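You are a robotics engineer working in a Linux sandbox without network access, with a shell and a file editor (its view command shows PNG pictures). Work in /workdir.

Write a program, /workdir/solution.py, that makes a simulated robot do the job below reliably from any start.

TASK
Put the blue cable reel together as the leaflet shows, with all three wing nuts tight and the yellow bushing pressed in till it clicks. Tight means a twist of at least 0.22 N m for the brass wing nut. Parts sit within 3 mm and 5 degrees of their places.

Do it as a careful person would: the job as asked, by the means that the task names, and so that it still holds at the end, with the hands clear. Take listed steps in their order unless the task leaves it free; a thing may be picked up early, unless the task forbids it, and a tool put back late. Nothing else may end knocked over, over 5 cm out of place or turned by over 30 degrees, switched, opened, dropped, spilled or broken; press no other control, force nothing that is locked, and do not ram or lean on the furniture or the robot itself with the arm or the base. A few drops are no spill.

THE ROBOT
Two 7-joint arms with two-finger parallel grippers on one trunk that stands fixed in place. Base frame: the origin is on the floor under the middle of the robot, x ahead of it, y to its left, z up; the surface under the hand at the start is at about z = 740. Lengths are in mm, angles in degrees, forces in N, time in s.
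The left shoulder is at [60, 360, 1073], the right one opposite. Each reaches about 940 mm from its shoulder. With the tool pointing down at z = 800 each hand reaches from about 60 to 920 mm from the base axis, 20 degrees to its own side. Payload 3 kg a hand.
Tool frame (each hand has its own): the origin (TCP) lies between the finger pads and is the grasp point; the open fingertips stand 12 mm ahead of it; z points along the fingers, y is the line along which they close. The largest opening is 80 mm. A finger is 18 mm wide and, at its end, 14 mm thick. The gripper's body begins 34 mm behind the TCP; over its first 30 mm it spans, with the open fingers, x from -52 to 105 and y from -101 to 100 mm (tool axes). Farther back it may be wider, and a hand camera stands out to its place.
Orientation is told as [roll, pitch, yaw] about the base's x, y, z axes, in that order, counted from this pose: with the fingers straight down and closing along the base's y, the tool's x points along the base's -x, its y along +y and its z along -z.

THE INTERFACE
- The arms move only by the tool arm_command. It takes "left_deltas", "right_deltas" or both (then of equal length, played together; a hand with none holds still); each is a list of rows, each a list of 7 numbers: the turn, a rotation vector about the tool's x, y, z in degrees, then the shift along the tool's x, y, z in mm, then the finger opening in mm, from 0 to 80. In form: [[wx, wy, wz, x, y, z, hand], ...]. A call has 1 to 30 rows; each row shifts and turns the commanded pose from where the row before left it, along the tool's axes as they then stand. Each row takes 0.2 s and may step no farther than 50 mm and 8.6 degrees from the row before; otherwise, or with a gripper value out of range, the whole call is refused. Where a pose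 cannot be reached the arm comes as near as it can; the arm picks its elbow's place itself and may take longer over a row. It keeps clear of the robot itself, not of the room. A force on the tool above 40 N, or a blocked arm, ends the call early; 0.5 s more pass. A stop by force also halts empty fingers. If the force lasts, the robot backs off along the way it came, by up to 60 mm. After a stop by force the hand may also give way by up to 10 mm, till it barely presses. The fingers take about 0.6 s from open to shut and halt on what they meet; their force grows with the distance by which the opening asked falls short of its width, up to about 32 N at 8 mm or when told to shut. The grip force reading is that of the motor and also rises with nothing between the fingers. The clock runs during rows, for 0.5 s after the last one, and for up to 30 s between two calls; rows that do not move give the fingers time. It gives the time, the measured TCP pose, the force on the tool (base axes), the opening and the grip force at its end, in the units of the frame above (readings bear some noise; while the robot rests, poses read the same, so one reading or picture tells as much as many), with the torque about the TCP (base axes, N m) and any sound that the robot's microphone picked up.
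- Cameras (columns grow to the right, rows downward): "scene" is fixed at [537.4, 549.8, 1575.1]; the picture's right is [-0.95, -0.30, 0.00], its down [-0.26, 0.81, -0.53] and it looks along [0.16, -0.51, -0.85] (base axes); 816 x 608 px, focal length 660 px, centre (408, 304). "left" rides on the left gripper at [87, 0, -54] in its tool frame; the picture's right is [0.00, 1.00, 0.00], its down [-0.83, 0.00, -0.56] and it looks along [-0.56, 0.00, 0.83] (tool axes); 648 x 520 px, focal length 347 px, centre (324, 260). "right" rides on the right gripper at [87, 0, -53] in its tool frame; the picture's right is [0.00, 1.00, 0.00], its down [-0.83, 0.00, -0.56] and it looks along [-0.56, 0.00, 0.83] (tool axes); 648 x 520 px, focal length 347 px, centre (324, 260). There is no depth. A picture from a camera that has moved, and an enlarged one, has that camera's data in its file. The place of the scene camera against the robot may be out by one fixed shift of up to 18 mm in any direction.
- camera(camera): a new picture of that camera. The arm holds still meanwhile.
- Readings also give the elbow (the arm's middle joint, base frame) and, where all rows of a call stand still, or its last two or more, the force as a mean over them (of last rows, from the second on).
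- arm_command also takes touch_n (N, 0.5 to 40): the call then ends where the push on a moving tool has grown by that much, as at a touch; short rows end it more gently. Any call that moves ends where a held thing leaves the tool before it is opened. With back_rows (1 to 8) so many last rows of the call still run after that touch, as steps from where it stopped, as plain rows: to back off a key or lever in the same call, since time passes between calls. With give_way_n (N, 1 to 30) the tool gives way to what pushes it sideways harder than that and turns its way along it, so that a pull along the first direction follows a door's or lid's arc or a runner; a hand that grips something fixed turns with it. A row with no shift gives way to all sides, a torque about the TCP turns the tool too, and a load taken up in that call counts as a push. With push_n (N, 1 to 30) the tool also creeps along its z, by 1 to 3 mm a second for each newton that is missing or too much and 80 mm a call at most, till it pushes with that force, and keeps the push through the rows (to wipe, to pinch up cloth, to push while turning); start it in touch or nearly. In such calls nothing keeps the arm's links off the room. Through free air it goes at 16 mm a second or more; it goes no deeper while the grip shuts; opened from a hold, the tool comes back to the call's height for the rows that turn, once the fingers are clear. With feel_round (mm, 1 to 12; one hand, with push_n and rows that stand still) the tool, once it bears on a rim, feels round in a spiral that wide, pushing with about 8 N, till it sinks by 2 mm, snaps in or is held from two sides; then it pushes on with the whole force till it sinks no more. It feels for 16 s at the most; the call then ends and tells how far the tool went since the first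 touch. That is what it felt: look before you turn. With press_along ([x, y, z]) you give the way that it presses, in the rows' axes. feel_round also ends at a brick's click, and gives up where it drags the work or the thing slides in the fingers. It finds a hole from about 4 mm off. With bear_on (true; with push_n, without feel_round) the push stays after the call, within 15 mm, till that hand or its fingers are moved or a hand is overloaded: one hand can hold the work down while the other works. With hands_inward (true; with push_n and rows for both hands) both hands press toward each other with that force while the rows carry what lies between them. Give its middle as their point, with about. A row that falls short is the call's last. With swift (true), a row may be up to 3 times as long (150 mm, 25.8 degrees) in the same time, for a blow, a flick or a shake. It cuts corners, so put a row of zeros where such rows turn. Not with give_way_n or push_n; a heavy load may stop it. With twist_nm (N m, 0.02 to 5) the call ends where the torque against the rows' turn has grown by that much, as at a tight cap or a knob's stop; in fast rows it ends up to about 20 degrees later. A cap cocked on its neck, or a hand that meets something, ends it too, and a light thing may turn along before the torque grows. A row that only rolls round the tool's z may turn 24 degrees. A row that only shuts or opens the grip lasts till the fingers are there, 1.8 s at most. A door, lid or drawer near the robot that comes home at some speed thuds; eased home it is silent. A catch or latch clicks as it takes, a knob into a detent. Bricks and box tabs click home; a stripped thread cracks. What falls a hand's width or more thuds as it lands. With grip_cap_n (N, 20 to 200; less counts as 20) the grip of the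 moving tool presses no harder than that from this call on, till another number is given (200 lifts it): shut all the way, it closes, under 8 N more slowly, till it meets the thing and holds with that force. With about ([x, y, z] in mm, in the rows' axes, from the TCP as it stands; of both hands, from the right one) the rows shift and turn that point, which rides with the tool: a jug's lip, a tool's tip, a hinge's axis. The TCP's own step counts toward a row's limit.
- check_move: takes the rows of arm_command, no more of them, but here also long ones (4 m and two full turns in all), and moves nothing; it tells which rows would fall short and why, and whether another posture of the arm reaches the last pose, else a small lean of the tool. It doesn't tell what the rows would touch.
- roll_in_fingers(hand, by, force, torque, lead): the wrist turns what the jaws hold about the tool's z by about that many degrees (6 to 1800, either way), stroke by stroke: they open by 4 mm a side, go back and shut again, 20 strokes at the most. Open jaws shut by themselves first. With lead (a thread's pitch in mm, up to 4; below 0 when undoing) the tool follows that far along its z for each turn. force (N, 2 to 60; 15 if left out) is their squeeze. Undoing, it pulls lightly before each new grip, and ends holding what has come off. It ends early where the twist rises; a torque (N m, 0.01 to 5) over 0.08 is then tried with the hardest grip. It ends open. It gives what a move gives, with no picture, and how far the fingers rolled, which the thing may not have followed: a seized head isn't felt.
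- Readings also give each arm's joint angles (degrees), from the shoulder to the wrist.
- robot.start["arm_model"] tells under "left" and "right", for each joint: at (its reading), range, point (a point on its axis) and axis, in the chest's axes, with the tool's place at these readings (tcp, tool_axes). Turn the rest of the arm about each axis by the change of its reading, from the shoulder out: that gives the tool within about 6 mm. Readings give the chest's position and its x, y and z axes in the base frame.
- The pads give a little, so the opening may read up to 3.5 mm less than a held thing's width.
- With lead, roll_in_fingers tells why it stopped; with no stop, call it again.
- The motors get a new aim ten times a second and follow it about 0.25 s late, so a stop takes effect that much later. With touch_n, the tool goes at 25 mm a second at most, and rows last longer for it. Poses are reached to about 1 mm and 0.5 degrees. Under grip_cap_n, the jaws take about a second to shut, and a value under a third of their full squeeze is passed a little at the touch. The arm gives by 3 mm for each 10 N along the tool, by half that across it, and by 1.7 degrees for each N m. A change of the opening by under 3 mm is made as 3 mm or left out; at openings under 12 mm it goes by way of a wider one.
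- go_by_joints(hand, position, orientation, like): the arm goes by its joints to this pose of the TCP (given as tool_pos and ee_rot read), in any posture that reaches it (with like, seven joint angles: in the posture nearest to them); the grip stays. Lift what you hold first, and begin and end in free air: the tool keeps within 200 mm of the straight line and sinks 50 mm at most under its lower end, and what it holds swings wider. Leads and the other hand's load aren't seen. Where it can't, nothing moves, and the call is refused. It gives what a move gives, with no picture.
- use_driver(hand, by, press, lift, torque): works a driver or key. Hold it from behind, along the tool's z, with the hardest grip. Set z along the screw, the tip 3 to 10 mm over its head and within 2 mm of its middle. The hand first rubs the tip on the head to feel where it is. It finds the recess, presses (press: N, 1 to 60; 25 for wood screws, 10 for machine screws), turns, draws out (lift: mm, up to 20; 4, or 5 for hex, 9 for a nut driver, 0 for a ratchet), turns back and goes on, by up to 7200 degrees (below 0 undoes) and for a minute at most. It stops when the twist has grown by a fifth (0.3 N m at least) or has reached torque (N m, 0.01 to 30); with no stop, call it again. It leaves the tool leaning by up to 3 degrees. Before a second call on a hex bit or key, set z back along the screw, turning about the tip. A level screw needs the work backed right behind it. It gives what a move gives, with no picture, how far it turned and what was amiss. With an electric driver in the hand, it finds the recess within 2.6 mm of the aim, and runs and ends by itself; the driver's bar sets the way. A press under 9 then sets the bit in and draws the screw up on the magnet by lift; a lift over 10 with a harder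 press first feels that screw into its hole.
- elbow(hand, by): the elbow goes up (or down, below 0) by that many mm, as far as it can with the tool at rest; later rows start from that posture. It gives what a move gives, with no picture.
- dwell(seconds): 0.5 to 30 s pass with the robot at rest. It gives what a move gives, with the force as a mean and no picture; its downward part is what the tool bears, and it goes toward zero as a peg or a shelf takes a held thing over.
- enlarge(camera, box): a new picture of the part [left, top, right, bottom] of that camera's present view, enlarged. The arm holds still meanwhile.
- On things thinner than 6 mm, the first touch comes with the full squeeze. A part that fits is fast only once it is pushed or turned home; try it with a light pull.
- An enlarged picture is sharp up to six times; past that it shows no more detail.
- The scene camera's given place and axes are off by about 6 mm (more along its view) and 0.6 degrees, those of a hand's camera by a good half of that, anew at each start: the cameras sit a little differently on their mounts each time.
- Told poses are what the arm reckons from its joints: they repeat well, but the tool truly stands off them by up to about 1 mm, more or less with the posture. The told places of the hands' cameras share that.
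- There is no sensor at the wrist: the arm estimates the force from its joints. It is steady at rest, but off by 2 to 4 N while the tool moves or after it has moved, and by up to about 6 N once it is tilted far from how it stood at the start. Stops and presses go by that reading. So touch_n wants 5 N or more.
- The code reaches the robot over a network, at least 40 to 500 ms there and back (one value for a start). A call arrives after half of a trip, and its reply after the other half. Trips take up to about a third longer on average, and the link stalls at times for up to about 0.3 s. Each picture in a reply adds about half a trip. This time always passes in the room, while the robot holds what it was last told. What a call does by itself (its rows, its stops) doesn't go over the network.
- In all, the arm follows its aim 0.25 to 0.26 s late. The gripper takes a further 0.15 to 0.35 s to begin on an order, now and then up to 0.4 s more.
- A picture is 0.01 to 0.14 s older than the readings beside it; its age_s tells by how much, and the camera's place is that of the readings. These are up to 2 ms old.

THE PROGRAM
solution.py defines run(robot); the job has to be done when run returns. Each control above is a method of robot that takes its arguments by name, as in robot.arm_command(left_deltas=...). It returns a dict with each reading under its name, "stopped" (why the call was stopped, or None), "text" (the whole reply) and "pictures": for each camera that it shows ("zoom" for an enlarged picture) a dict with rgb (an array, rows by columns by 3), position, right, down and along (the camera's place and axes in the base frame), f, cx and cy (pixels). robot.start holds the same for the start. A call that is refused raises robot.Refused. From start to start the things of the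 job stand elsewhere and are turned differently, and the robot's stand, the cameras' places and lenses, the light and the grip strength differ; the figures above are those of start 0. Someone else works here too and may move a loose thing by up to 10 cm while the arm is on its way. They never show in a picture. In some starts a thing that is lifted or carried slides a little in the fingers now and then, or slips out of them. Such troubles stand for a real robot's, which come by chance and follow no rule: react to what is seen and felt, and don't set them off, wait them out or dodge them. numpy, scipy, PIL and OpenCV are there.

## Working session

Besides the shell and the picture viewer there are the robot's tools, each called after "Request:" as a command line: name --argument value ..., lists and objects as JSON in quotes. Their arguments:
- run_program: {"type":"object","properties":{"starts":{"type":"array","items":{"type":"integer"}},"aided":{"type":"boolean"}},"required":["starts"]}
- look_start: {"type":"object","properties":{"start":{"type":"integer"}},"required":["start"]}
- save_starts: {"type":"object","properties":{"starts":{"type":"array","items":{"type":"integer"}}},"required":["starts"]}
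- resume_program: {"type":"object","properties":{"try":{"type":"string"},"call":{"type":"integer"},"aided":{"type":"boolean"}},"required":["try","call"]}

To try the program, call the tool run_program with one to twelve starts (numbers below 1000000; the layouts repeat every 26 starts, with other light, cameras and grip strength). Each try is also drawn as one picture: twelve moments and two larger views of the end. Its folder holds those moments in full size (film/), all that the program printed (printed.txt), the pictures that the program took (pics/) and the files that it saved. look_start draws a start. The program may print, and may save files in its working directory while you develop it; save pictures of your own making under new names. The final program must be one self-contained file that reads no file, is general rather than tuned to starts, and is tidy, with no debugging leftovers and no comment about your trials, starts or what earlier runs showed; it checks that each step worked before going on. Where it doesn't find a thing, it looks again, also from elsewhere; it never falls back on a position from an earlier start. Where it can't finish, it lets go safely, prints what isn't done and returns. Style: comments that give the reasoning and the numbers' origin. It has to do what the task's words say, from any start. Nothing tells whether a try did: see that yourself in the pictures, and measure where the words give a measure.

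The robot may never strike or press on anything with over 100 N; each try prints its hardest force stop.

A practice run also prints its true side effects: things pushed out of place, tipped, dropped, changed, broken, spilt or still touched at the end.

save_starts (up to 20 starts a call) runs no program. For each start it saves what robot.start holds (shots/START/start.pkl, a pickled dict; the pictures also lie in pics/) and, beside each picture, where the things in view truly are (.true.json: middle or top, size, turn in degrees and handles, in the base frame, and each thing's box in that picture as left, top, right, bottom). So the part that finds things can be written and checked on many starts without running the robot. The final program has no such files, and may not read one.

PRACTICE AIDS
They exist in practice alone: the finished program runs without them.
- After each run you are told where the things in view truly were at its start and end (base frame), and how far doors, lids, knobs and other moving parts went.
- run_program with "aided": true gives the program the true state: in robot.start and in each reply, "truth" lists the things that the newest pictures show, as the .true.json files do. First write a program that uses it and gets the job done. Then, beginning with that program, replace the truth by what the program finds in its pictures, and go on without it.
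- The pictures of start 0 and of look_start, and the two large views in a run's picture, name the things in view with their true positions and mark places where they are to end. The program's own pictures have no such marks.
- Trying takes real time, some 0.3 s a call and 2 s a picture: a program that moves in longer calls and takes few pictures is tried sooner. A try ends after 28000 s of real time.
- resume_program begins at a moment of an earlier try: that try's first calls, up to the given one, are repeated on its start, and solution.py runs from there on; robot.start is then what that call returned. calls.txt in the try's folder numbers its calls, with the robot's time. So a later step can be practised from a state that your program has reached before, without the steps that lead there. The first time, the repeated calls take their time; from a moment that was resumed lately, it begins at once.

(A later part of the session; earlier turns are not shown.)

```bash
cd /workdir; cat src/d_arm.py src/a_geometry.py
```

```text
# ---------------------------------------------------------------- moving

CRUISE = 930.0      # TCP height at which the empty hand clears the finished reel by 40 mm
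REACH = 800.0       # level reach from a shoulder with the fingers down, from the task's figures


def hand_pose(place, yaw, lean=np.zeros(3)):
    """The tool pointing down at a yaw, then leaned by a level rotation vector. The camera looks along the yaw."""
    return nudge(*place, *lean) @ nudge(rz=yaw) @ DOWN


def yaw_and_lean(tool):
    """The inverse of hand_pose."""
    axis = np.cross(UP, -tool[:3, 2])
    lean = axis / (norm(axis) + 1e-12) * tilt(tool)
    return heading((nudge(0, 0, 0, *-lean) @ tool @ DOWN)[:3, 0]), lean


def is_clear(tool, opening, obstacles, margin=4.0):
    """Whether the hand, and the room behind it, is clear of the table and the obstacles."""
    return (apply(tool, under_hand(opening))[:, 2].min() > TABLE + 0.9
            and not any(in_hand(apply(inv(tool) @ pose, cloud(part)), opening, margin).any()
                        for part, pose in obstacles if apart(pose, tool) < part.radius + 220))


def fell_short(reply):
    return reply["stopped"] or "out of reach" in reply["text"]


class Relief:
    """The height of the tallest obstacle within a margin of each place, on a 2 mm grid."""

    def __init__(self, obstacles, margin=6):
        self.heights = np.full(np.diff(REGION, axis=0)[0] // 2, TABLE, np.float32)
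        for part, pose in obstacles:
            points = apply(pose, cloud(part))
            np.maximum.at(self.heights, self.cells(points), points[:, 2])
        self.heights = cv2.dilate(self.heights, cv2.getStructuringElement(cv2.MORPH_ELLIPSE, (margin + 1, margin + 1)))

    def cells(self, points):
        return tuple(np.clip((points[..., k] - REGION[0, k]) / 2, 0, size - 1).astype(int)
                     for k, size in enumerate(self.heights.shape))

    def lift(self, points):
        """How far these points have to be raised to pass over everything."""
        return (self.heights[self.cells(points)] - points[..., 2]).max()


class Arm:
    def __init__(self, robot, side):
        self.robot, self.side = robot, side
        self.outward = 1 if side == "left" else -1
        self.shoulder = nudge(60, 360 * self.outward, 1073)
        self.mount = np.eye(4)              # the camera's true place against its told one
        self.doubt = 4.0                    # how far that may be out, until it is calibrated
        self.grip = 80.0
        self.thing = self.hold = None       # what is in the fingers, and how it was taken
        self.held = None                    # its pose in the tool's frame
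        self.clicked = False                # whether something was heard to snap in during its moves
        self.note(robot.start)
        self.aim = self.pose                # where the next row starts from
        self.lens = apply(inv(self.pose), np.array(robot.start["pictures"][side]["position"]))

    def note(self, reply):
        self.pose = nudge(*reply[self.side + "_tool_pos"])
        self.pose[:3, :3] = Rotation.from_euler("xyz", reply[self.side + "_ee_rot"], degrees=True).as_matrix()
        self.pose = self.pose @ DOWN
        self.width = reply[self.side + "_grip_width"]
        self.squeeze = reply[self.side + "_grasp_force"]
        self.twist = reply[self.side + "_ft_torque"][2]
        self.joints = reply[self.side + "_joint angles"]

    def downward(self):
        """Straight down, in the tool's axes."""
        return (-self.pose[2, :3]).tolist()

    def wrist(self, tool):
        """The last joint's angle from the middle of its range: it follows the yaw less the arm's bearing."""
        bearing = heading(tool[:3, 3] - self.shoulder[:3, 3])
        return wrap(yaw_and_lean(tool)[0] - bearing + 45 * self.outward)

    def stretch(self, tool):
        """How far a pose is beyond reach: the wrist lies 210 mm behind the TCP and 88 mm to any side."""
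        x, y, z = apply(inv(tool), self.shoulder[:3, 3])
        return np.hypot(np.hypot(x, y) - 88, z + 210) - (REACH - 86)

    def path(self, start, goal, step=45.0, turn=8.0, count=None):
        """Poses on a straight line, turning the way round that avoids the wrist's stop."""
        (yaw, lean), (goal_yaw, goal_lean) = yaw_and_lean(start), yaw_and_lean(goal)
        swing = self.wrist(goal) - self.wrist(start)
        swing += wrap(goal_yaw - yaw - swing)
        shift = goal[:3, 3] - start[:3, 3]
        count = count or int(max(norm(shift) / step, np.hypot(swing, norm(goal_lean - lean)) / turn) - 1e-6) + 1
        return [hand_pose(start[:3, 3] + shift * part, yaw + swing * part, lean + (goal_lean - lean) * part)
                for part in np.arange(1, count + 1) / count]

    def through(self, goals, step, turn):
        return [pose for start, goal in zip([self.aim, *goals], goals) for pose in self.path(start, goal, step, turn)]

    def rows(self, poses):
        steps = [inv(a) @ b for a, b in zip([self.aim] + poses, poses)]
        return [[*np.round([*turn_of(step), *step[:3, 3]], 4).tolist(), float(self.grip)] for step in steps]

    def command(self, rows, **options):
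        """Plays rows; the reply's text covers all the calls that this takes."""
        text = ""
        for first in range(0, len(rows), 30):
            try:
                reply = self.robot.arm_command(**{self.side + "_deltas": rows[first:first + 30]}, **options)
            except self.robot.Refused as refusal:
                self.aim = self.pose
                raise Stuck(f"a move was refused ({refusal})") from refusal
            self.note(reply)
            self.clicked |= bool(re.search("heard:.*(snap|click)", reply["text"]))
            text += reply["text"]
            if fell_short(reply):
                break
        return {**reply, "text": text}

    def move(self, *goals, grip=None, step=45.0, turn=8.0, rest=0, **options):
        """Straight moves through the goals, followed by rest rows. Returns the robot's reply."""
        goals = goals or [self.aim]
        goal = goals[-1]
        self.grip = self.grip if grip is None else grip
        way = inv(self.aim) @ goal
        reply = self.command(self.rows(self.through(goals, step, turn) + [goal] * rest), **options)
        miss = inv(goal) @ self.pose
        if fell_short(reply) or "push_n" in options:
            self.aim = self.pose
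        elif norm(way[:3, 3]) > 3 or norm(turn_of(way)) > 3:
            # Part of the miss is lasting, more so after a long way; the next move makes up for that part.
            self.aim = goal @ nudge(*miss[:3, 3] * (0.8 if norm(way[:3, 3]) > 60 else 0.35), *0.3 * turn_of(miss))
        else:
            self.aim = goal
        if self.thing:
            self.thing.pose = self.pose @ self.held
            if self.width < 1.5 or "left the tool" in reply["text"]:
                lost, self.thing = self.thing, None
                raise Astray(lost)
        return reply

    def expect(self, goal, reply):
        """Checks that a move through free air has arrived."""
        miss = inv(goal) @ self.pose
        # After a push of 10 N the robot's own aim lies 7 mm from ours, which one move does not make up.
        if norm(miss[:3, 3]) > (6 if fell_short(reply) else 14) or norm(turn_of(miss)) > 4:
            reason = reply["stopped"] or "out of reach"
            raise Stuck(f"the {self.side} hand did not get to {goal[:3, 3].round()} ({reason})")

    def go(self, *goals, **options):
        self.expect(goals[-1], self.move(*goals, **options))

    def straighten(self):
        """Goes aside by its joints into the plain posture, with no roll in the upper arm or the forearm."""
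        # On such a way the tool may sink by 50 mm, and swing.
        self.move(at_height(self.aim, 1040))
        try:
            self.note(self.robot.go_by_joints(hand=self.side, position=[480, 400 * self.outward, 1040],
                                              orientation=[0, 0, 0], like=[0, -20, 0, 144, 0, 55, 0]))
        except self.robot.Refused as refusal:
            raise Stuck(f"a change of posture was refused ({refusal})") from refusal
        self.aim = self.pose

    def rise(self, z=CRUISE):
        """Straight up, except that a stretched arm has to draw in a little on the way."""
        if self.pose[2, 3] < z - 3:
            goal = at_height(self.aim, z)
            self.go(nudge(*unit(heading((self.shoulder - goal)[:3, 3])) * max(self.stretch(goal), 0)) @ goal)

    def travel(self, goal, grip=None):
        """Up, across and down, so that the hand passes over everything on the table."""
        # A leaning hand's body hangs lower than its fingers, and so may what it holds.
        z = CRUISE + 1.5 * max(tilt(goal), tilt(self.aim), 20) - 30 + 45 * bool(self.thing)
        self.rise(z)
        aloft = at_height(goal, max(z, goal[2, 3]))
        reply = self.move(aloft, grip=grip, rest=1)
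        # From move to move the posture drifts, the upper arm's roll above all, until a joint is at its end.
        if not self.thing and (abs(self.joints[2]) > 45 or "at its end" in reply["text"]):
            self.straighten()
            reply = self.move(aloft, rest=1)
        self.expect(aloft, reply)
        if goal[2, 3] < z:
            self.go(goal, rest=1)

    def carry(self, goal, obstacles):
        """Takes what is held to a pose, round tall things rather than over them, and no higher than need be."""
        # A part may slide by 10 mm in the fingers. The upper flange also sags and sways on its collar.
        aside, above = (24, 20) if self.thing.part is UpperFlange else (8, 16)
        start, end, relief = self.aim, goal @ inv(self.held), Relief(obstacles, aside)
        load = apply(self.held, cloud(self.thing.part)[:800])
        # A leaning hand also has to get its wrist past things.
        hand = under_hand(self.width, 260 if max(tilt(start), tilt(end)) > 18 else 35)
        turning = [start] + self.path(start, end, count=24)
        shapes = np.array([np.vstack([load, hand]) @ pose[:3, :3].T for pose in turning])
        ground = TABLE - shapes[:, :len(load), 2].min()

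        def height(a, b, shapes):
            return relief.lift(np.linspace([*a[:2, 3], 0], [*b[:2, 3], 0], len(shapes))[:, None] + shapes) + above

        def detours(pose, shape):
            # Only over the strip of the table that the job is known to stand on.
            xs = 600, 800, start[0, 3], end[0, 3]
            vias = [nudge(*length * unit(angle + heading(pose[:3, 0]))) @ pose
                    for length in (45, 100, 160, 220) for angle in around(12)]
            return [(via, height(pose, via, np.array([shape] * 16))) for via in [pose] + vias
                    if min(xs) <= via[0, 3] <= max(xs) and self.stretch(via) <= max(self.stretch(pose), -15)]

        def route(out, back, middle):
            """The corners of three level legs, and their cost: length, weighted by height."""
            heights = np.maximum.accumulate([start[2, 3], out[1], middle, max(back[1], end[2, 3])])
            corners = list(map(at_height, (start, out[0], out[0], back[0], back[0], end), heights[1:].repeat(2)))
            points = np.array([pose[:3, 3] for pose in (start, *corners, end)])
            weights = (points[1:, 2] + points[:-1, 2]) / 2 - ground + 20
            return norm(np.diff(points, axis=0), axis=1) @ weights, corners

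        best, least = None, np.inf
        pairs = itertools.product(detours(start, shapes[0]), detours(end, shapes[-1]))
        for bound, out, back in sorted(((route(*pair, 0)[0], *pair) for pair in pairs), key=lambda item: item[0]):
            if bound >= least:
                break
            cost, corners = route(out, back, height(out[0], back[0], shapes))
            if cost < least:
                best, least = corners, cost
        # Each rise ends with a row at rest, or the arm would cut the corner.
        self.go(*[best[k] for k in (0, 0, 1, 2, 2, 3, 4, 4, 5)], step=20, turn=7)

    def press(self, depth):
        """Aims that much further down, whatever is in the way. Returns whether the robot has stopped by itself."""
        goal = nudge(z=-depth) @ self.aim
        reply = self.command(self.rows([goal, goal]))
        self.aim = self.pose if reply["stopped"] else goal
        return bool(reply["stopped"])

    def reaches(self, *goals):
        """Whether the hand can go through these poses in turn, clear of the robot itself."""
        rows = self.rows(self.through(goals, 400, 75))[:30]
        return "fall short" not in self.robot.check_move(**{self.side + "_deltas": rows})["text"]

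        self.thing = None
        self.move(grip=opening, rest=2)

    def look(self):
        return View(self.robot.camera(camera=self.side)["pictures"][self.side], self)

    def within_reach(self, tool, slack=30):
        """The pose, drawn in towards the shoulder if need be."""
        offset = (tool - self.shoulder)[:2, 3]
        return nudge(*offset * min((REACH - slack) / norm(offset) - 1, 0)) @ tool

    def park(self):
        self.travel(hand_pose((480, 400 * self.outward, 1000), 0))


"""Puts the blue cable reel together in the leaflet's order: axle tube, three staves, the other
three staves, upper flange, three wing nuts, bushing.

Parts are found with the hand cameras, by fitting models of their edges to the pictures. Each one
is looked at just before it is gripped and again in the fingers, is set down by touch, and is
checked in its place. Lengths are in mm, angles in degrees, forces in N and torques in N m. Poses
are 4 x 4 matrices in the base frame.
"""
import collections
import contextlib
import functools
import itertools
import re

import cv2
import numpy as np
from numpy.linalg import inv, norm
from scipy.ndimage import binary_erosion, gaussian_filter1d, maximum_filter
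from scipy.spatial.transform import Rotation

TABLE = 740.0                               # height of the work surface, as the task gives it
DECK = TABLE + 111                          # of the upper flange's plate on the closed reel, measured by touch
BRINK = 570.0                               # least x for things on the table: its edge is seen 37 mm nearer
DOWN = np.diag([-1.0, 1.0, -1.0, 1.0])      # the tool at orientation [0, 0, 0]
FINGERTIP = 13.3                            # ahead of the TCP, measured by touching the table


class Stuck(Exception):
    """A step could not be done, retries included."""


class Astray(Exception):
    """A thing is not where it was taken to be, on the table or in the fingers."""

    def __init__(self, thing):
        super().__init__(f"the {thing.part.name} goes astray")
        self.thing = thing


# ---------------------------------------------------------------- poses

def nudge(x=0.0, y=0.0, z=0.0, rx=0.0, ry=0.0, rz=0.0):
    """The pose made of a shift and a rotation vector."""
    pose = np.eye(4)
    pose[:3, :3] = cv2.Rodrigues(np.radians([rx, ry, rz], dtype=float))[0]
    pose[:3, 3] = x, y, z
    return pose


def upright(place, z, yaw=0.0):
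    return nudge(place[0], place[1], z, rz=yaw)


def about(point, angle):
    """A turn about the vertical through a point."""
    return nudge(*point) @ nudge(rz=angle) @ nudge(*-point)


def at_height(pose, z):
    return nudge(z=z - pose[2, 3]) @ pose


def apply(pose, points):
    return points @ pose[:3, :3].T + pose[:3, 3]


def unit(angle):
    """Level unit vectors at these headings."""
    angle = np.radians(angle)
    return np.stack([np.cos(angle), np.sin(angle), 0 * angle], -1)


def heading(vector):
    return np.degrees(np.arctan2(vector[1], vector[0]))


def wrap(angle, period=360.0):
    return (angle + period / 2) % period - period / 2


def turn_of(pose):
    return Rotation.from_matrix(pose[:3, :3]).as_rotvec(degrees=True)


def tilt(pose):
    """Angle between a pose's z and the vertical, whichever way it points."""
    return np.degrees(np.arccos(min(abs(pose[2, 2]), 1.0)))


def apart(a, b):
    """Level distance between two poses."""
    return norm(a[:2, 3] - b[:2, 3])


def distinct(poses, distance):
    """The poses, less those that lie within the distance of an earlier one."""
    kept = []
    for pose in poses:
        if all(apart(pose, other) > distance for other in kept):
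            kept.append(pose)
    return kept


def grid(span, step, axes=np.eye(3)[:2]):
    """Shifts on a square grid along two axes."""
    ticks = np.arange(-(span // step), span // step + 1) * step
    return np.array(list(itertools.product(ticks, ticks))) @ axes
```

```bash
cd /workdir; cat src/b_parts.py
```

```text
# ---------------------------------------------------------------- the parts' shapes
# Sizes were measured in close pictures of the parts. Each part's frame has its origin in the
# middle of its foot and z up. An edge is an array with one row for each sample: point, tangent,
# outward direction, and the mix of red, green, blue and warmth that is higher inside than outside.

BLUE = np.array([-1.0, 0.0, 1.0, 0.0])
YELLOW = np.array([0.0, 0.0, 0.0, 1.0])     # brass and the bushing are warmer than wood, also in shade
PALE = np.array([0.0, 0.0, 1.0, 0.0])       # bare steel has more blue than wood or the flanges
LIGHT = np.array([0.5, 0.5, 0.5, 0.0])
ANY = np.zeros(4)                           # for edges whose contrast depends on the background
UP = np.array([0.0, 0.0, 1.0])


def edge(points, tangents, outward, tint):
    columns = np.broadcast_arrays(np.reshape(points, (-1, 3)), tangents, outward)
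    return np.hstack([*columns, np.tile(tint, (len(columns[0]), 1))])


def arc(radius, z, angles, tint, centre=0.0):
    return edge(centre + radius * unit(angles) + z * UP, unit(angles + 90), unit(angles), tint)


def line(start, end, count, outward, tint):
    start, end = np.asarray(start, float), np.asarray(end, float)
    points = start + np.outer((np.arange(count) + 0.5) / count, end - start)
    return edge(points, (end - start) / norm(end - start), outward, tint)


def around(count):
    return np.arange(count) * 360.0 / count


def facing(eye, radius, count, centre=0.0):
    """Headings round an upright cylinder: those that face the eye, and the others."""
    angles = around(count)
    near = unit(angles) @ (eye - centre) > radius
    return angles[near], angles[~near]


def flanks(eye, radius, low, high, count, tint, centre=0.0):
    """The two outlines of an upright cylinder as the eye sees it."""
    offset = (eye - centre)[:2]
    spread = np.degrees(np.arccos(radius / max(norm(offset), radius)))
    sides = unit(heading(offset) + np.array([-spread, spread]))
    return np.vstack([line(centre + radius * side + low * UP, centre + radius * side + high * UP,
                           count, side, tint) for side in sides])


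def in_ring(points, inner, outer, low, high, centre=(0.0, 0.0)):
    radius = np.hypot(points[..., 0] - centre[0], points[..., 1] - centre[1])
    return (radius >= inner) & (radius < outer) & (points[..., 2] > low) & (points[..., 2] < high)


class Rod:
    """A tie rod of the lower flange. Its last 15 mm are bright thread with a tapered tip."""
    name, radius, height, symmetry = "tie rod", 3.0, 122.0, 0

    @staticmethod
    def edges(eye, centre=np.zeros(3)):
        towards = heading(eye - centre)
        return np.vstack([flanks(eye, 3, 112, 119, 6, PALE, centre),
                          arc(2, 122, towards + np.linspace(130, 230, 6), PALE, centre)])

    @staticmethod
    def solid(points):
        return in_ring(points, 0, 3, 0, 120)


class LowerFlange:
    """Its x points at one of the three rods; the six staves' slots lie 30 degrees off the rods."""
    name, radius, height, symmetry = "lower flange", 120.0, 122.0, 120
    crown = np.vstack([arc(120, 10, around(180), BLUE), arc(75.7, 10, around(60), -PALE)])
    rods = 54 * unit(around(3))

    @classmethod
    def edges(cls, eye):
        # The groove is dark. Its outer wall's chamfer is lit only where it faces the eye.
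        angles = around(60) + 3
        steepness = (unit(angles) @ eye - 76) / eye[2]
        return np.vstack([
            arc(120, 8.2, facing(eye, 120, 72)[1], BLUE),
            arc(75.7, 14, angles[steepness < -0.25], -PALE),
            arc(77.3, 16.7, angles[steepness > 0], -PALE),
            arc(65.7, 16.7, heading(eye) + np.linspace(75, 285, 30), PALE),
            arc(7.6, 30, around(12), -BLUE),                                # the spigot's dark end
            *[Rod.edges(eye, rod) for rod in cls.rods],
            *[arc(3, 107.3, heading(eye - rod) + np.linspace(-30, 30, 3), PALE, rod) for rod in cls.rods]])

    @classmethod
    def solid(cls, points):
        rods = np.any([Rod.solid(points - rod) for rod in cls.rods], 0)
        walls = in_ring(points, 61, 65, 0, 16) | in_ring(points, 78, 82, 0, 16)
        return rods | walls | in_ring(points, 0, 120, 0, 8) | in_ring(points, 0, 12, 0, 28)


class UpperFlange:
    """Its x points at one of the three holes."""
    name, radius, height, symmetry = "upper flange", 120.0, 31.0, 120
    crown = arc(120, 15, around(180), BLUE)

    @classmethod
    def edges(cls, eye):
        return np.vstack([
            arc(119.4, 16.5, facing(eye, 120, 90)[1], BLUE),
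            arc(17, 31, around(30), -PALE),                                 # the collar's bore
            arc(22.6, 31, heading(eye) + np.linspace(-55, 55, 12), PALE),
            *[cls.hole(eye, rod) for rod in LowerFlange.rods]])

    @staticmethod
    def hole(eye, centre):
        return arc(4, 15, around(12), -PALE, centre)

    @staticmethod
    def solid(points):
        return in_ring(points, 17, 120, 8, 15) | in_ring(points, 17, 22.6, 0, 31) | in_ring(points, 64, 80, 0, 9)


class ClosedReel(UpperFlange):
    """The upper flange in its place, where the rods' bright tips fill its holes."""

    @staticmethod
    def hole(eye, centre):
        return Rod.edges(eye, centre - 96 * UP)


class Tube:
    name, radius, height, symmetry = "axle tube", 16.0, 91.0, 0
    crown = np.vstack([arc(16, 91, around(30), PALE), arc(13, 91, around(30), -PALE)])

    @classmethod
    def edges(cls, eye):
        return np.vstack([cls.crown, flanks(eye, 16, 10, 85, 12, ANY),
                          arc(16, 0, heading(eye) + np.linspace(-60, 60, 12), ANY)])

    @staticmethod
    def solid(points):
        return in_ring(points, 13, 16, 0, 91)


class Stave:
    """A sector of the barrel. Its origin is in the middle of the wall and its x points outward."""
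    name, radius, height, symmetry = "stave", 36.0, 95.0, 360
    axis = np.array([-71.5, 0.0, 0.0])
    inner, outer, half = 68.0, 75.0, 28.25
    crown = np.vstack([arc(outer, 95, np.linspace(-27, 27, 20), LIGHT, axis),
                       arc(inner, 95, np.linspace(-27, 27, 20), -LIGHT, axis)])

    @classmethod
    def edges(cls, eye):
        angles = np.linspace(-26, 26, 18)
        found = [arc(radius, z, angles[::step], ANY, cls.axis)
                 for radius in (cls.inner, cls.outer) for z, step in ((95, 1), (0, 2))]
        for sign in (-1, 1):
            along = unit(sign * (cls.half + 90))
            a, b = (cls.axis + radius * unit(sign * cls.half) for radius in (cls.inner, cls.outer))
            found += [line(a + z * UP, b + z * UP, count, along, ANY) for z, count in ((0, 5), (95, 9))]
            found += [line(corner + 5 * UP, corner + 95 * UP, 12, along, ANY) for corner in (a, b)]
        back = flanks(eye, cls.outer, 5, 95, 12, ANY, cls.axis)
        return np.vstack([*found, back[back[:, 6] > np.cos(np.radians(cls.half))]])

    @classmethod
    def solid(cls, points):
        points = points - cls.axis
        return (in_ring(points, cls.inner, cls.outer, 0, 95)
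                & (abs(points[..., 1]) < points[..., 0] * np.tan(np.radians(cls.half))))


class HeldStave(Stave):
    """In the fingers, only a stave's short end edges tell how far it has slid, so they count threefold."""

    @classmethod
    def edges(cls, eye):
        edges = Stave.edges(eye)
        ends = edges[(edges[:, 5] == 0) & (abs(edges[:, 7]) > 0.8)]
        return np.vstack([edges, ends, ends])


class Nut:
    """Its x runs along the wings."""
    name, radius, height, symmetry = "wing nut", 17.0, 19.0, 180
    on_side = 119.0     # its tilt when it rests on the hub's rim and the wings' tips
    crown = np.vstack([arc(7.5, 8, around(20), YELLOW), arc(3.35, 8, around(12), -LIGHT)])
    wing = np.array([(7.5, 2.0), (11.8, 2.5), (16.9, 10.7), (17.1, 15.5), (16.1, 18.6), (10.0, 18.4),
                     (5.7, 8.0)])           # outline of a wing: distance from the axis, height

    @classmethod
    def edges(cls, eye):
        near, far = facing(eye, 7.5, 24)
        found = [arc(3.35, 8.1, around(14), -LIGHT), arc(7.5, 0, near, YELLOW), arc(7.5, 8.1, far, YELLOW),
                 flanks(eye, 7.5, 1, 7, 3, YELLOW)]
        for end, side in itertools.product((-1, 1), repeat=2):
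            corners = np.array([(end * x, side * 1.7, z) for x, z in cls.wing[1:]])
            for a, b in zip(corners, corners[1:]):
                outward = end * np.cross([0, 1, 0], b - a) / norm(b - a)
                # An edge is part of the outline where just one of its two faces is seen.
                rim_seen, face_seen = outward @ (eye - a) > 0, side * (eye - a)[1] > 0
                if rim_seen != face_seen:
                    found.append(line(a, b, int(norm(b - a) / 2) + 1,
                                      [0, side, 0] if rim_seen else outward, YELLOW))
        return np.vstack(found)

    @staticmethod
    def solid(points):
        x, y, z = np.moveaxis(abs(points), -1, 0)
        wings = (y < 1.7) & (x < 17) & (x > 2.5 + 0.41 * z) & (z > 1.6 * x - 16.4) & (z < 18.5)
        return wings & (points[..., 2] > 2) | in_ring(points, 3.35, 7.5, 0, 8.1)


class Bushing:
    name, radius, height, symmetry = "bushing", 21.0, 22.0, 0
    crown = np.vstack([arc(20.5, 21, around(40), YELLOW), arc(9, 21, around(20), -LIGHT)])

    @staticmethod
    def edges(eye):
        return np.vstack([arc(9, 22, around(24), -LIGHT), arc(20, 22, facing(eye, 20, 40)[1], YELLOW),
                          arc(15.6, 0, heading(eye) + np.linspace(-45, 45, 10), YELLOW),
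                          flanks(eye, 21, 13, 20, 4, YELLOW)])

    @staticmethod
    def solid(points):
        return in_ring(points, 9, 15.6, 0, 22) | in_ring(points, 9, 21, 11.7, 21)


class Comb:
    """The stand that the staves come in; only ever an obstacle. Its x is the staves' x."""
    name, radius, height = "comb", 138.0, 24.0
    steps = (63, 0), (-63, 0), (0, 104), (0, -104)      # from a stave to its neighbours

    @staticmethod
    def solid(points):
        x, y, z = points[..., 0], abs(points[..., 1]), points[..., 2]
        # Each stave stands between a short post and a long bar.
        posts = (abs(wrap(x + 8.5, 63)) < 4) & (abs(y - 52) < 8) | (abs(wrap(x - 10.5, 63)) < 4) & (abs(y - 52) < 25)
        return (abs(x) < 96) & (y < 101) & (z > 0) & (z < np.where(posts, 24, 8))


def end_for_end(part):
    """The turn after which a stave or the tube is the same as before."""
    return nudge(z=part.height, rx=180)


@functools.lru_cache(None)
def cloud(part):
    """Points that fill a part, close enough together to catch a rod; shuffled, so that any slice is a fair sample."""
    across, up = np.arange(-part.radius, part.radius + 1, 3.0), np.arange(part.height - 0.3, 0, -2.0)
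    points = np.stack(np.meshgrid(across, across, up), -1).reshape(-1, 3)
    return np.random.default_rng(0).permutation(points[part.solid(points)])


@functools.lru_cache(None)
def skin(part):
    """Points just under a part's surface, and their spacing."""
    step = max(part.radius, part.height) / 90
    across = np.arange(-part.radius - step, part.radius + 2 * step, step)
    up = np.arange(-step / 2, part.height + step, step)
    points = np.stack(np.meshgrid(across, across, up), -1)
    inside = part.solid(points)
    return points[inside & ~binary_erosion(inside)], step


def middle_of(part, pose):
    return apply(pose, UP * part.height / 2)


def lowest(part, pose):
    """The height of a part's lowest point."""
    return apply(pose, skin(part)[0])[:, 2].min()


def footprint(part, pose):
    return apply(pose, cloud(part)[:2000])[:, :2]


def outline(part, eye, count=60):
    """The edge round a part as the eye sees it, from whichever side."""
    points, step = skin(part)
    towards = eye - UP * part.height / 2
    axes = Rotation.align_vectors(towards, UP)[0].as_matrix()
    seen = (points - eye) @ axes
    cells = np.round(seen[:, :2] / seen[:, 2:] * -norm(towards) / (1.5 * step)).astype(int)
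    cells -= cells.min(0) - 2
    owner = np.full(cells.max(0)[::-1] + 3, -1)
    owner[cells[:, 1], cells[:, 0]] = np.arange(len(points))
    border = max(cv2.findContours(np.uint8(owner >= 0), cv2.RETR_EXTERNAL, cv2.CHAIN_APPROX_NONE)[0], key=len)[:, 0]
    picks = np.arange(count) * len(border) // count
    tangents = (np.roll(border, 4, 0) - np.roll(border, -4, 0))[picks] @ axes[:, :2].T
    tangents /= norm(tangents, axis=1, keepdims=True) + 1e-9
    outward = np.cross(tangents, axes[:, 2])
    return edge(points[owner[border[picks, 1], border[picks, 0]]] + step * outward, tangents, outward,
                YELLOW if part in (Nut, Bushing) else ANY)


def under_hand(opening, depth=35):
    """Points of the tool's frame on the fingers and in the body, up to that far behind the TCP."""
    layers = -np.arange(34, depth, 22)
    body = [*itertools.product(np.linspace(-32, 32, 7), np.linspace(-101, 101, 18), layers),
            *itertools.product(np.linspace(-52, 105, 14), np.linspace(-30, 30, 6), layers)]
    finger = (0, FINGERTIP), (7, FINGERTIP), (14, FINGERTIP), (22, -10), (30, -18), (38, -26)
    fingers = [(x, side * (opening / 2 + y), z) for x in (-9, 0, 9) for side in (-1, 1) for y, z in finger]
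    return np.array(body + fingers)


def in_hand(points, opening, margin=0.0):
    """Which points of the tool's frame lie in the fingers, their slanting links or the body.

    Within the bounds that the task gives, the body is seen to be a cross: a slab along y and the
    camera's bracket along x. The wrist behind it is taken to fill the bounds.
    """
    x, z = points[..., 0], points[..., 2]
    y = abs(points[..., 1]) - opening / 2
    fingers = ((abs(x) < 9 + margin) & (z < FINGERTIP + min(margin, 1)) & (y > -margin)
               & (y < 14 + margin + np.maximum(-z - 2, 0)) & (y > -z - 18 - margin))
    body = ((x > -52 - margin) & (x < 105 + margin) & (abs(points[..., 1]) < 101 + margin)
            & ((abs(x) < 32 + margin) | (abs(points[..., 1]) < 30 + margin) | (z < -100)))
    return np.where(z < -34 + margin, body, fingers)
```

```bash
cd /workdir; cat dev/wrap.py dev/sum.sh dev/seg.sh dev/res.sh dev/plan.py dev/ed.py; N=40 W=170 dev/sum.sh 059 | grep -vE "heard: snap|^min shares|get_ready|STRAIGHTEN" | awk '/start131/,/start132/'
```

```text
# ================= DEV WRAPPER =================
import pickle as _pk, sys as _sys, traceback as _tb, time as _time
np.set_printoptions(precision=1,suppress=True,linewidth=220)
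_LOG=open('log.txt','w'); _print=print
def _log(*a): _print(*a,file=_LOG,flush=True)
def print(*a): _print(*a); _log(*a)
_T0=_time.time()
_S=dict(n=0,truth={},views=[],fits=[])
_NAMES={'lower flange':'lower reel flange','upper flange':'upper reel flange','axle tube':'axle tube','stave':'barrel stave','wing nut':'brass wing nut','bushing':'axle bushing'}
def _d(T): return '%s y%.1f t%.1f'%(T[:3,3],heading(T[:3,0]),tilt(T))
def _who(k=2):
    f=_sys._getframe(k); out=[]
    while f and len(out)<2:
        n=f.f_code.co_name
        if n not in('move','go','command','set_grip','rise','travel','<listcomp>','<lambda>','w','look','<genexpr>') and not n.startswith('_'): out.append(n)
        f=f.f_back
    return '<'.join(out)
class _Robot:
    def __init__(s,r): s.r=r; s.start=r.start; s.Refused=r.Refused
    def __getattr__(s,name):
        def w(**kw):
            r=getattr(s.r,name)(**kw); _S['n']+=1; _S['last']=r
            if name=='camera':
                _S['truth']=r.get('truth',[])
                if not _S['views']: _log('camera keys',list(r))
            if name=='arm_command' and 'crack' in r['text']: _print('CRACK',_S['n'])
            if name=='check_move' and 'fall short' in r['text']: _log(_S['n'],'check',_who(),r['text'][:130].replace('\n',' '))
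            return r
        return w
_cmd=Arm.command
def _command(s,rows,**kw):
    r=_cmd(s,rows,**kw)
    extra=[l for l in r['text'].split('\n') if not l.startswith(('t:','left_','right_','chest','left joints','right joints'))]
    y,l=yaw_and_lean(s.pose)
    if 'thud' in r['text'] or 'left the tool' in r['text']: _print('DROP',_S['n'],_who(),s.pose[:3,3])
    extra=[e.replace('the force on the tool changed by as much as was asked','touch').replace('; the commanded pose is now the measured one','') for e in extra]
    _log(_S['n'],s.side[0],_who(),s.pose[:3,3],'y%.1f l%.1f'%(y,norm(l)),'f',np.array(r[s.side+'_force']),'m%.2f'%r[s.side+'_ft_torque'][2],'w',s.width,'g',s.squeeze,'q7 %s'%','.join('%d'%q for q in r[s.side+'_joint angles']),'t%d r%d'%(r['t'],_time.time()-_T0),' '.join(extra)[:260])
    return r
Arm.command=_command
_look=Arm.look
def _lk(s):
    v=_look(s); v.n=_S['n']; v.truth=_S['truth']
    _S['views'].append(dict(n=v.n,side=s.side,tool=v.tool,opening=v.opening,truth=v.truth,who=_who(),mount=s.mount,lens=s.lens)); return v
Arm.look=_lk
def _err(part,T,v):
    ts=[t for t in getattr(v,'truth',[]) if t['name']==_NAMES.get(part.name)]
    if not ts: return ''
    c=apply(T,np.array([-3.9 if part is Stave else 0,0,part.height/2])); t=min(ts,key=lambda t:norm(c-t['centre']))
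    ye=wrap(heading(T[:3,0])-t['yaw']-(90 if part is Stave else 0),part.symmetry) if part.symmetry else 0
    return 'ERR %s y%.1f truetilt %s'%(c-t['centre'],ye,t.get('tilt'))
_fit=fit
def fit(part,view,pose,sigma,others=(),frame=None):
    T,sh=_fit(part,view,pose,sigma,others,frame); who=_who(); views=[view]
    if _S['fits'] and _S['fits'][-1]['views']==[view.n] and abs(_S['fits'][-1]['T']-T).max()<.3: return T,sh
    _S['fits'].append(dict(part=part.name,views=[v.n for v in views],T=T,T0=pose,share=sh,who=who,others=[(p.name,q) for p,q in others]))
    if 'detect' not in who and 'guesses' not in who: _log('    fit',who,part.name,[v.n for v in views],'%.2f'%sh,_d(T),_err(part,T,views[-1]),('inhand %s %s'%((inv(frame)@T)[:3,3],turn_of(inv(frame)@T@inv(pose)@frame)) if frame is not None else ''))
    return T,sh
_fa=Assembly.find_again
def _find_again(s,t):
    _fa(s,t); _log('    FOUND',t.part.name,_d(t.pose),'z2 %.2f xup %.2f'%(t.pose[2,2],t.pose[2,0]),_err(t.part,t.pose,type('v',(),dict(truth=_S['truth']))))
Assembly.find_again=_find_again
_fall=fit_all
def fit_all(part,views,pose,others):
    T,sh=_fall(part,views,pose,others); _S['fits'].append(dict(part=part.name,views=[v.n for v in views],T=T,T0=pose,share=sh,who='all',others=[(p.name,q) for p,q in others]))
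    if sh>.45: _log('      all',part.name,'%.2f'%sh,_d(T),_err(part,T,views[-1]))
    return T,sh
_ch=Assembly.choose_hold
def _choose_hold(s,arm,t,holds,targets):
    h,T=_ch(s,arm,t,holds,targets)
    if h: _log('    HOLD',arm.side,t.part.name,'cost %.0f w%.0f lean %.0f -> %.0f'%(h.cost,h.width,tilt(t.pose@h.pose),tilt(T@h.pose)),_d(T))
    return h,T
Assembly.choose_hold=_choose_hold
_cal=calibrate
def calibrate(views,pose):
    T,sh=_cal(views,pose); m=views[0].arm.mount
    _log('    CAL',views[0].arm.side,'%.2f'%sh,m[:3,3],np.round(turn_of(m),2).tolist(),_d(T),_err(LowerFlange,T,views[-1])); _S['mount_'+views[0].arm.side]=m
    return T,sh
_run=run
def _save(job,name):
    _S.setdefault('states',{})[_S['n']]=dict(name=name,reel=job.reel,fitted=[(p.name,q) for p,q in job.fitted],loose=[(t.part.name,t.pose) for t in job.loose],mounts=[a.mount for a in job.arms],grips=[a.grip for a in job.arms],extra={k:v for k,v in vars(job).items() if k=='stave_side'})
    _log('== STATE',_S['n'],name)
def _load(job,st):
    P={p.name:p for p in(LowerFlange,UpperFlange,Tube,Stave,Nut,Bushing,Comb)}
    job.reel=np.array(st['reel']); job.fitted=[(P[p],np.array(q)) for p,q in st['fitted']]; job.loose=[Thing(P[p],np.array(q)) for p,q in st['loose']]
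    for a,m,g in zip(job.arms,st['mounts'],st['grips']): a.mount=np.array(m); a.doubt=.3; a.grip=g; _S['mount_'+a.side]=a.mount
    for k,v in st['extra'].items(): setattr(job,k,v)
for _n in('get_ready','fit_tube','fit_stave','fit_upper_flange','fit_nut','fit_bushing','recover'):
    def _mk(f,n=_n):
        def g(s,*a):
            try: r=f(s,*a)
            except Astray as e:
                _log('!! ASTRAY',n,e,_d(e.thing.pose),'line',[x.name for x in _tb.extract_tb(e.__traceback__)][1:]); _print('astray',_S['n'],n,e); _save(s,'astray %d'%s.loose.index(e.thing)); raise
            except Stuck as e:
                _log('!! STUCK',n,e,'line',[x.name for x in _tb.extract_tb(e.__traceback__)][1:]); _print('stuck',_S['n'],n,e); _save(s,'stuck'); raise
            except Exception: print(_tb.format_exc()[-700:]); raise
            _save(s,n); return r
        g.__name__='_g'; return g
    setattr(Assembly,_n,_mk(getattr(Assembly,_n)))
def _resume(robot,st):
    job=Assembly(robot); _load(job,st)
    job.get_ready=lambda: None
    return job
def _truth(arm,*names):
    v=arm.look(); _log('   TRUE',[(t['name'][-5:],t['centre'],t['yaw'],t.get('tilt')) for t in v.truth if any(n in t['name'] for n in names)]); return v
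_sg=Arm.set_grip
def _set_grip(s,o):
    _sg(s,o)
    if o==24 and globals().get('TRUTH',1) and s.robot.start.get('truth'): _truth(s,'wing nut','upper')
Arm.set_grip=_set_grip
def run(robot):
    for side in('left','right'):
        if side not in robot.start['pictures']: robot.start['pictures'][side]=robot.camera(camera=side)['pictures'][side]
    try: globals().get('experiment',_run)(_Robot(robot))
    except Exception: print(_tb.format_exc()[-700:])
    _S.pop('last',None); _pk.dump(_S,open('log.pkl','wb'))
_st=Arm.straighten
def _straighten(s):
    q=s.joints; _st(s); _log('   STRAIGHTEN',s.side,_S['n'],q,'->',s.joints)
Arm.straighten=_straighten
#!/bin/bash
# sum.sh RUN: the short story of a run
for f in $(ls /workdir/runs/$1*/log.txt); do echo "#### $f"
grep -hE "STRAIGHTEN|FOUND|STUCK|ASTRAY|Stopped|DROP|thud|crack|drag_free<|check |snap|out of reach|force on the tool|Error" $f | sed 's/; the commanded.*//; s/ f \[[^]]*\]//; s/stops so far.* N//' | cut -c1-${W:-170} | head -${N:-24}
grep -hE "HOLD" $f | sed -E 's/ *HOLD (.)[a-z]* .*(...) cost ([0-9]+) w[0-9]+ lean ([0-9]+) -> ([0-9]+).*/\1:\2:\3:\4/' | tr '\n' ' '; echo
grep -hE "^== STATE" $f | awk '{printf "%s:%s ",$3,$4}' | sed 's/fit_//g'; echo
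python3 - $f <<'P'
import re,sys
L=open(sys.argv[1]).read().split('\n'); out=[]; prev=None
for l in L:
    m=re.match(r'(\d+) (.) (?:tighten|run_down)\S* \[(.*?)\] y(\S+) .* m(\S+) w (\S+)',l)
    if m:
        c=(m[1],float(m[4]),float(m[5]),float(m[6]))
        if prev and prev[3]<17 and c[3]>23 and int(c[0])==int(prev[0])+1: out.append('%s:%.2f/w%.1f/y%d'%(c[0],prev[2]-c[2],prev[3],prev[1]))
        prev=c
print('twists',*out)
print('min shares',{k:min([float(m[1]) for l in L if (m:=re.search(k+r' \[\d+\] (\S+)',l))] or [9]) for k in('is_seated<check_reel stave','see_reel<bring lower flange','see_reel<bring upper flange')},'lowers',sum('lower<' in l and 'touch' in l for l in L))
P
done
#!/bin/bash
# seg.sh RUN FROM TO [grep -v pattern]: calls FROM..TO of a log, shortened
awk -v a=$2 -v b=$3 '/^[0-9]+ /{n=$1} n>=a&&n<=b' /workdir/runs/$1*/log.txt | grep -vE "${4:-hold_reel}" | sed 's/stopped in row [0-9]* ([a-z ]*)://; s/; the commanded.*//; s/ q7.* r[0-9]\+//; s/<fit_nut//; s/(.lange., \[[^]]*\], [-0-9.]*, [0-9]*),//; s/.g nut., //g; s/  */ /g' | if [ -n "$FORCE" ]; then cat; else sed 's/ f \[[^]]*\]//'; fi | cut -c1-${W:-170}
#!/bin/bash
# res.sh RUN CALL [extra python]: builds a solution that goes on from a saved state
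cd /workdir; (python3 dev/state.py $1 $2; echo "$3"; cat <<'E2'
def experiment(robot):
    job=_resume(robot,STATE)
    if STATE['name'].startswith('astray'): job.busy=job.loose[int(STATE['name'].split()[1])]; job.recover()
    globals()['Assembly']=lambda r: job
    _run(robot)
E2
) > /tmp/x.py; ./mk.sh dev /tmp/x.py
# offline test of the recovery planner: ideal execution, check_move always fine
exec(open('/workdir/dev/mock.py').read().split("class V:")[0])
P={p.name:p for p in(LowerFlange,UpperFlange,Tube,Stave,Nut,Bushing,Comb)}
class R0:
    def __init__(s):
        s.T={'left':hand_pose((480,400,1000),0),'right':hand_pose((480,-400,1000),0)}; s.w={'left':80,'right':80}; s.start=Mock.reply(s); s.start['pictures']={k:dict(position=[0,0,0]) for k in s.T}
        for k in s.T: s.start[k+'_ft_torque']=[0,0,0]
def load(run,name,k):
    S=pickle.load(open(glob.glob('/workdir/runs/%s*/log.pkl'%run)[0],'rb'))['states']; st=[v for v in S.values() if v['name']==name][k]
    job=Assembly(R0()); job.reel=st['reel']; job.fitted=[(P[p],q) for p,q in st['fitted']]; job.loose=[Thing(P[p],q) for p,q in st['loose']]; job.stave_side=1; return job
Arm.reaches=lambda s,*g:True
Arm.travel=Arm.rise=Arm.park=lambda s,*a,**k:None
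Arm.move=lambda s,*a,**k:{}
rng=np.random.default_rng(int(sys.argv[3]) if len(sys.argv)>3 else 0); story=[]
def rest(T,part):
    return nudge(z=TABLE-apply(T,skin(part)[0])[:,2].min())@T
def grip(s,arm,thing,hold): arm.thing=thing; arm.hold=hold; story.append('g%d/%d'%(hold.width,tilt(thing.pose@hold.pose)))
def set_down(s,arm,pose):
    t=arm.thing; arm.thing=None
    if t.part is Stave and pose[2,0]<-.9: pose=pose@nudge(rz=rng.choice([-7,7]))
    t.pose=settled(t.part,rest(pose,t.part)); story.append('>%s(%d,%d)'%('up' if t.pose[2,2]>.9 else 'lie',*t.pose[:2,3]))
Assembly.grip=grip; Assembly.set_down=set_down; Assembly.find_again=lambda s,t:None
_d=Assembly.drag_free
def drag(s,t): _d(s,t); story.append('drag(%d,%d)'%tuple(apply(t.pose,UP*t.part.height/2)[:2]))
Assembly.drag_free=drag
part=P[sys.argv[1]]
for i in range(int(sys.argv[2])):
    run=rng.choice(['044_start8','044_start9','044_start11','044_start12','043_start6','043_start10','042_start4','042_start5','041_start0','041_start3'])
    job=load(run,'fit_stave',rng.integers(0,5)) if part is Stave else load(run,'calibrate_cameras',0)
    t=job.things(part)[0]; rel=Relief(job.obstacles(t),2)
    while 1:
        kind=rng.choice(['back','back','front']) if part is Stave else 'lie'
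        c=job.reel[:3,3]+rng.uniform(130,300)*unit(rng.uniform(20,150))
        T=rest(nudge(*c[:2],0)@nudge(rz=rng.uniform(0,360))@nudge(ry=90 if kind=='back' else -90)@nudge(z=-47,rz=rng.choice([-7,7]) if kind=='back' else 0),part)
        if c[0]>570 and rel.lift(apply(T,cloud(part)))<.5: break
    t.pose=T; story.clear(); t0=time.time()
    try: job.take(1,t,[job.next_slot()[0]] if part is Stave else SEATS[Tube]); r='ok'
    except Stuck as e: r='STUCK'
    print(r,run[4:],kind,c[:2],'h%d'%heading(T[:3,2]),*story,'%.0fs'%(time.time()-t0),flush=True)
def sub(f,a,b,n=1):
    f='/workdir/'+f; s=open(f).read()
    assert s.count(a)>=1,('missing',a[:60]); assert n==0 or s.count(a)==n,('count',s.count(a),a[:60])
    open(f,'w').write(s.replace(a,b))
def between(f,a,b,new):
    f='/workdir/'+f; s=open(f).read(); i=s.index(a); j=s.index(b,i) if b else len(s)
    open(f,'w').write(s[:i]+new+s[j:])
A,B,C,D,E='src/a_geometry.py','src/b_parts.py','src/c_vision.py','src/d_arm.py','src/e_job.py'
#### /workdir/runs/059_start131/log.txt
!! ASTRAY fit_stave the stave goes astray [745.8 105.2 779.2] y57.3 t0.2 line ['fit_stave', 'insert', 'bring', 'carry', 'go', 'move']
    FOUND stave [750.9 118.  748. ] y54.7 t0.0 z2 1.00 xup 0.00 ERR [-0.3 -0.2  0.5] y-0.3 truetilt 0
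!! ASTRAY fit_nut the wing nut goes astray [685.7 239.8 817.9] y114.3 t0.2 line ['fit_nut', 'start_nut', 'bring', 'carry', 'go', 'move']
    FOUND wing nut [656.9 233.8 750.4] y120.0 t61.0 z2 -0.48 xup 0.00 ERR [-0.3 -0.4 -0.2] y-0.0 truetilt 119
364 l drag_free<stand_free [651.8 232.  930.2] y-59.7 l0.2 m0.02 w 13.9 g 0.0 q7 38,21,-27,114,13,47,-56 t757 r1246 
365 l drag_free<stand_free [651.5 231.8 779.3] y-59.7 l0.1 m0.32 w 13.9 g 0.1 q7 32,38,-19,112,23,32,-63 t759 r1247 
366 l drag_free<stand_free [652.1 232.  759.5] y-60.1 l0.2 m0.27 w 13.9 g 0.0 q7 31,41,-18,111,24,30,-64 t761 r1248 
367 l drag_free<stand_free [639.1 265.4 754.4] y-60.1 l0.2 m0.21 w 13.9 g 0.1 q7 28,39,-17,115,25,28,-67 t763 r1250 
368 l drag_free<stand_free [638.5 264.1 929.4] y-60.1 l0.1 m0.08 w 13.9 g 0.0 q7 34,18,-26,118,11,45,-58 t764 r1251 
    FOUND wing nut [652.1 235.7 750.3] y-55.1 t61.0 z2 -0.48 xup 0.00 ERR [-0.8 -0.1 -0.3] y0.9 truetilt 119
378 l drag_free<stand_free [647.3 231.7 930.6] y-59.8 l0.3 m0.09 w 14.1 g 0.0 q7 44,22,-33,115,16,47,-58 t795 r1281 
379 l drag_free<stand_free [647.4 232.5 781.4] y-60.0 l0.1 m0.17 w 14.1 g 0.2 q7 37,39,-24,113,28,33,-66 t797 r1282 
380 l drag_free<stand_free [647.5 231.5 760.8] y-60.0 l0.1 m0.12 w 14.1 g 0.1 q7 37,42,-23,112,30,31,-68 t799 r1283 
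381 l drag_free<stand_free [647.5 266.7 756.7] y-60.0 l0.2 m0.19 w 14.3 g 0.6 q7 33,41,-23,113,31,30,-71 t801 r1285 
382 l drag_free<stand_free [647.3 265.6 929.1] y-60.0 l0.1 m0.08 w 14.1 g 0.1 q7 42,21,-34,116,16,46,-62 t802 r1287 
    FOUND wing nut [655.8 244.9 749.2] y-73.7 t84.5 z2 -0.10 xup 0.36 ERR [-1.2 -0.1  1.3] y-1.7 truetilt 90
395 l drag_free<stand_free [649.8 242.5 930.7] y-60.1 l0.1 m0.13 w 14.3 g 0.1 q7 1,19,10,115,-4,46,-45 t837 r1318 
396 l drag_free<stand_free [650.1 242.4 780.5] y-60.2 l0.1 m0.24 w 14.3 g 0.0 q7 3,36,7,114,-8,30,-43 t838 r1319 
397 l drag_free<stand_free [650.4 242.7 766.2] y-60.2 l0.1 m0.16 w 14.3 g 0.2 q7 3,38,7,113,-9,28,-43 t841 r1320 stopped in row 7 (left hand): touch
398 l drag_free<stand_free [649.4 277.8 754.9] y-60.2 l0.1 m0.13 w 14.3 g 0.1 q7 0,38,7,114,-9,26,-46 t842 r1321 
399 l drag_free<stand_free [649.2 277.7 929.8] y-60.2 l0.2 m0.24 w 14.3 g 0.2 q7 -2,18,11,116,-4,45,-49 t844 r1322 
    FOUND wing nut [654.7 245.1 748.4] y-76.0 t85.5 z2 -0.08 xup 0.28 ERR [-0.4 -0.4  0.6] y1.0 truetilt 90
409 l drag_free<stand_free [648.8 243.3 929.9] y-60.0 l0.1 m0.13 w 13.9 g 0.0 q7 5,18,5,115,-2,45,-47 t872 r1346 
410 l drag_free<stand_free [648.6 243.  780.3] y-60.1 l0.2 m0.22 w 13.9 g 0.1 q7 8,35,2,114,-3,29,-46 t873 r1347 
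411 l drag_free<stand_free [649.  243.9 765.9] y-60.1 l0.1 m0.14 w 13.9 g 0.0 q7 8,37,2,114,-3,28,-46 t875 r1348 stopped in row 7 (left hand): touch
412 l drag_free<stand_free [648.8 279.2 753.3] y-60.1 l0.2 m0.07 w 13.9 g 0.1 q7 4,38,2,114,-3,26,-49 t877 r1349 
413 l drag_free<stand_free [647.6 277.9 929.7] y-60.1 l0.1 m0.19 w 13.9 g 0.0 q7 3,17,4,117,-1,45,-50 t879 r1350 
    FOUND wing nut [665.1 257.1 740. ] y118.0 t0.0 z2 1.00 xup 0.00 ERR [0.1 0.1 0.5] y-0.0 truetilt 0
431 l carry<set_down [688.7 198.8 883.5] y-60.2 l20.6 m0.09 w 0.0 g 23.3 q7 22,38,-5,88,-11,68,-36 t918 r1381 heard: thud stopped in row 28 (left hand): the held thing le
!! ASTRAY fit_nut the wing nut goes astray [688.2 199.6 865.9] y29.8 t0.1 line ['fit_nut', 'take', 'stand_free', 'set_down', 'carry', 'go', 'move']
    FOUND wing nut [687.3 201.9 740. ] y-148.8 t0.0 z2 1.00 xup -0.00 ERR [-0.7 -0.1  0.5] y0.2 truetilt 0
!! ASTRAY fit_nut the wing nut goes astray [687.4 201.  740. ] y-142.1 t0.0 line ['fit_nut', 'take', 'stand_free', 'grip']
    FOUND wing nut [693.6 204.8 740. ] y36.0 t0.0 z2 1.00 xup 0.00 ERR [-0.4 -0.2  0.5] y1.0 truetilt 0
!! ASTRAY fit_nut the wing nut goes astray [694.1 204.  740. ] y30.5 t0.0 line ['fit_nut', 'take', 'stand_free', 'grip']
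    FOUND wing nut [700.  182.5 740. ] y100.0 t0.0 z2 1.00 xup 0.00 ERR [-0.  -0.5  0.5] y0.0 truetilt 0
!! STUCK fit_nut no way to grip the wing nut line ['fit_nut', 'take', 'stand_free', 'drag_free']
l:ube:0:0 l:ave:0:0 l:ave:0:0 l:ave:0:0 l:ave:0:0 l:ave:0:0 l:ave:0:0 l:ave:0:0 r:nge:0:0 r:nut:0:0 l:nut:0:0 l:nut:86:21 l:nut:141:21 l:nut:141:21 
twists 320:0.09/w13.4/y-24 331:0.66/w14.3/y3
#### /workdir/runs/059_start132/log.txt
```

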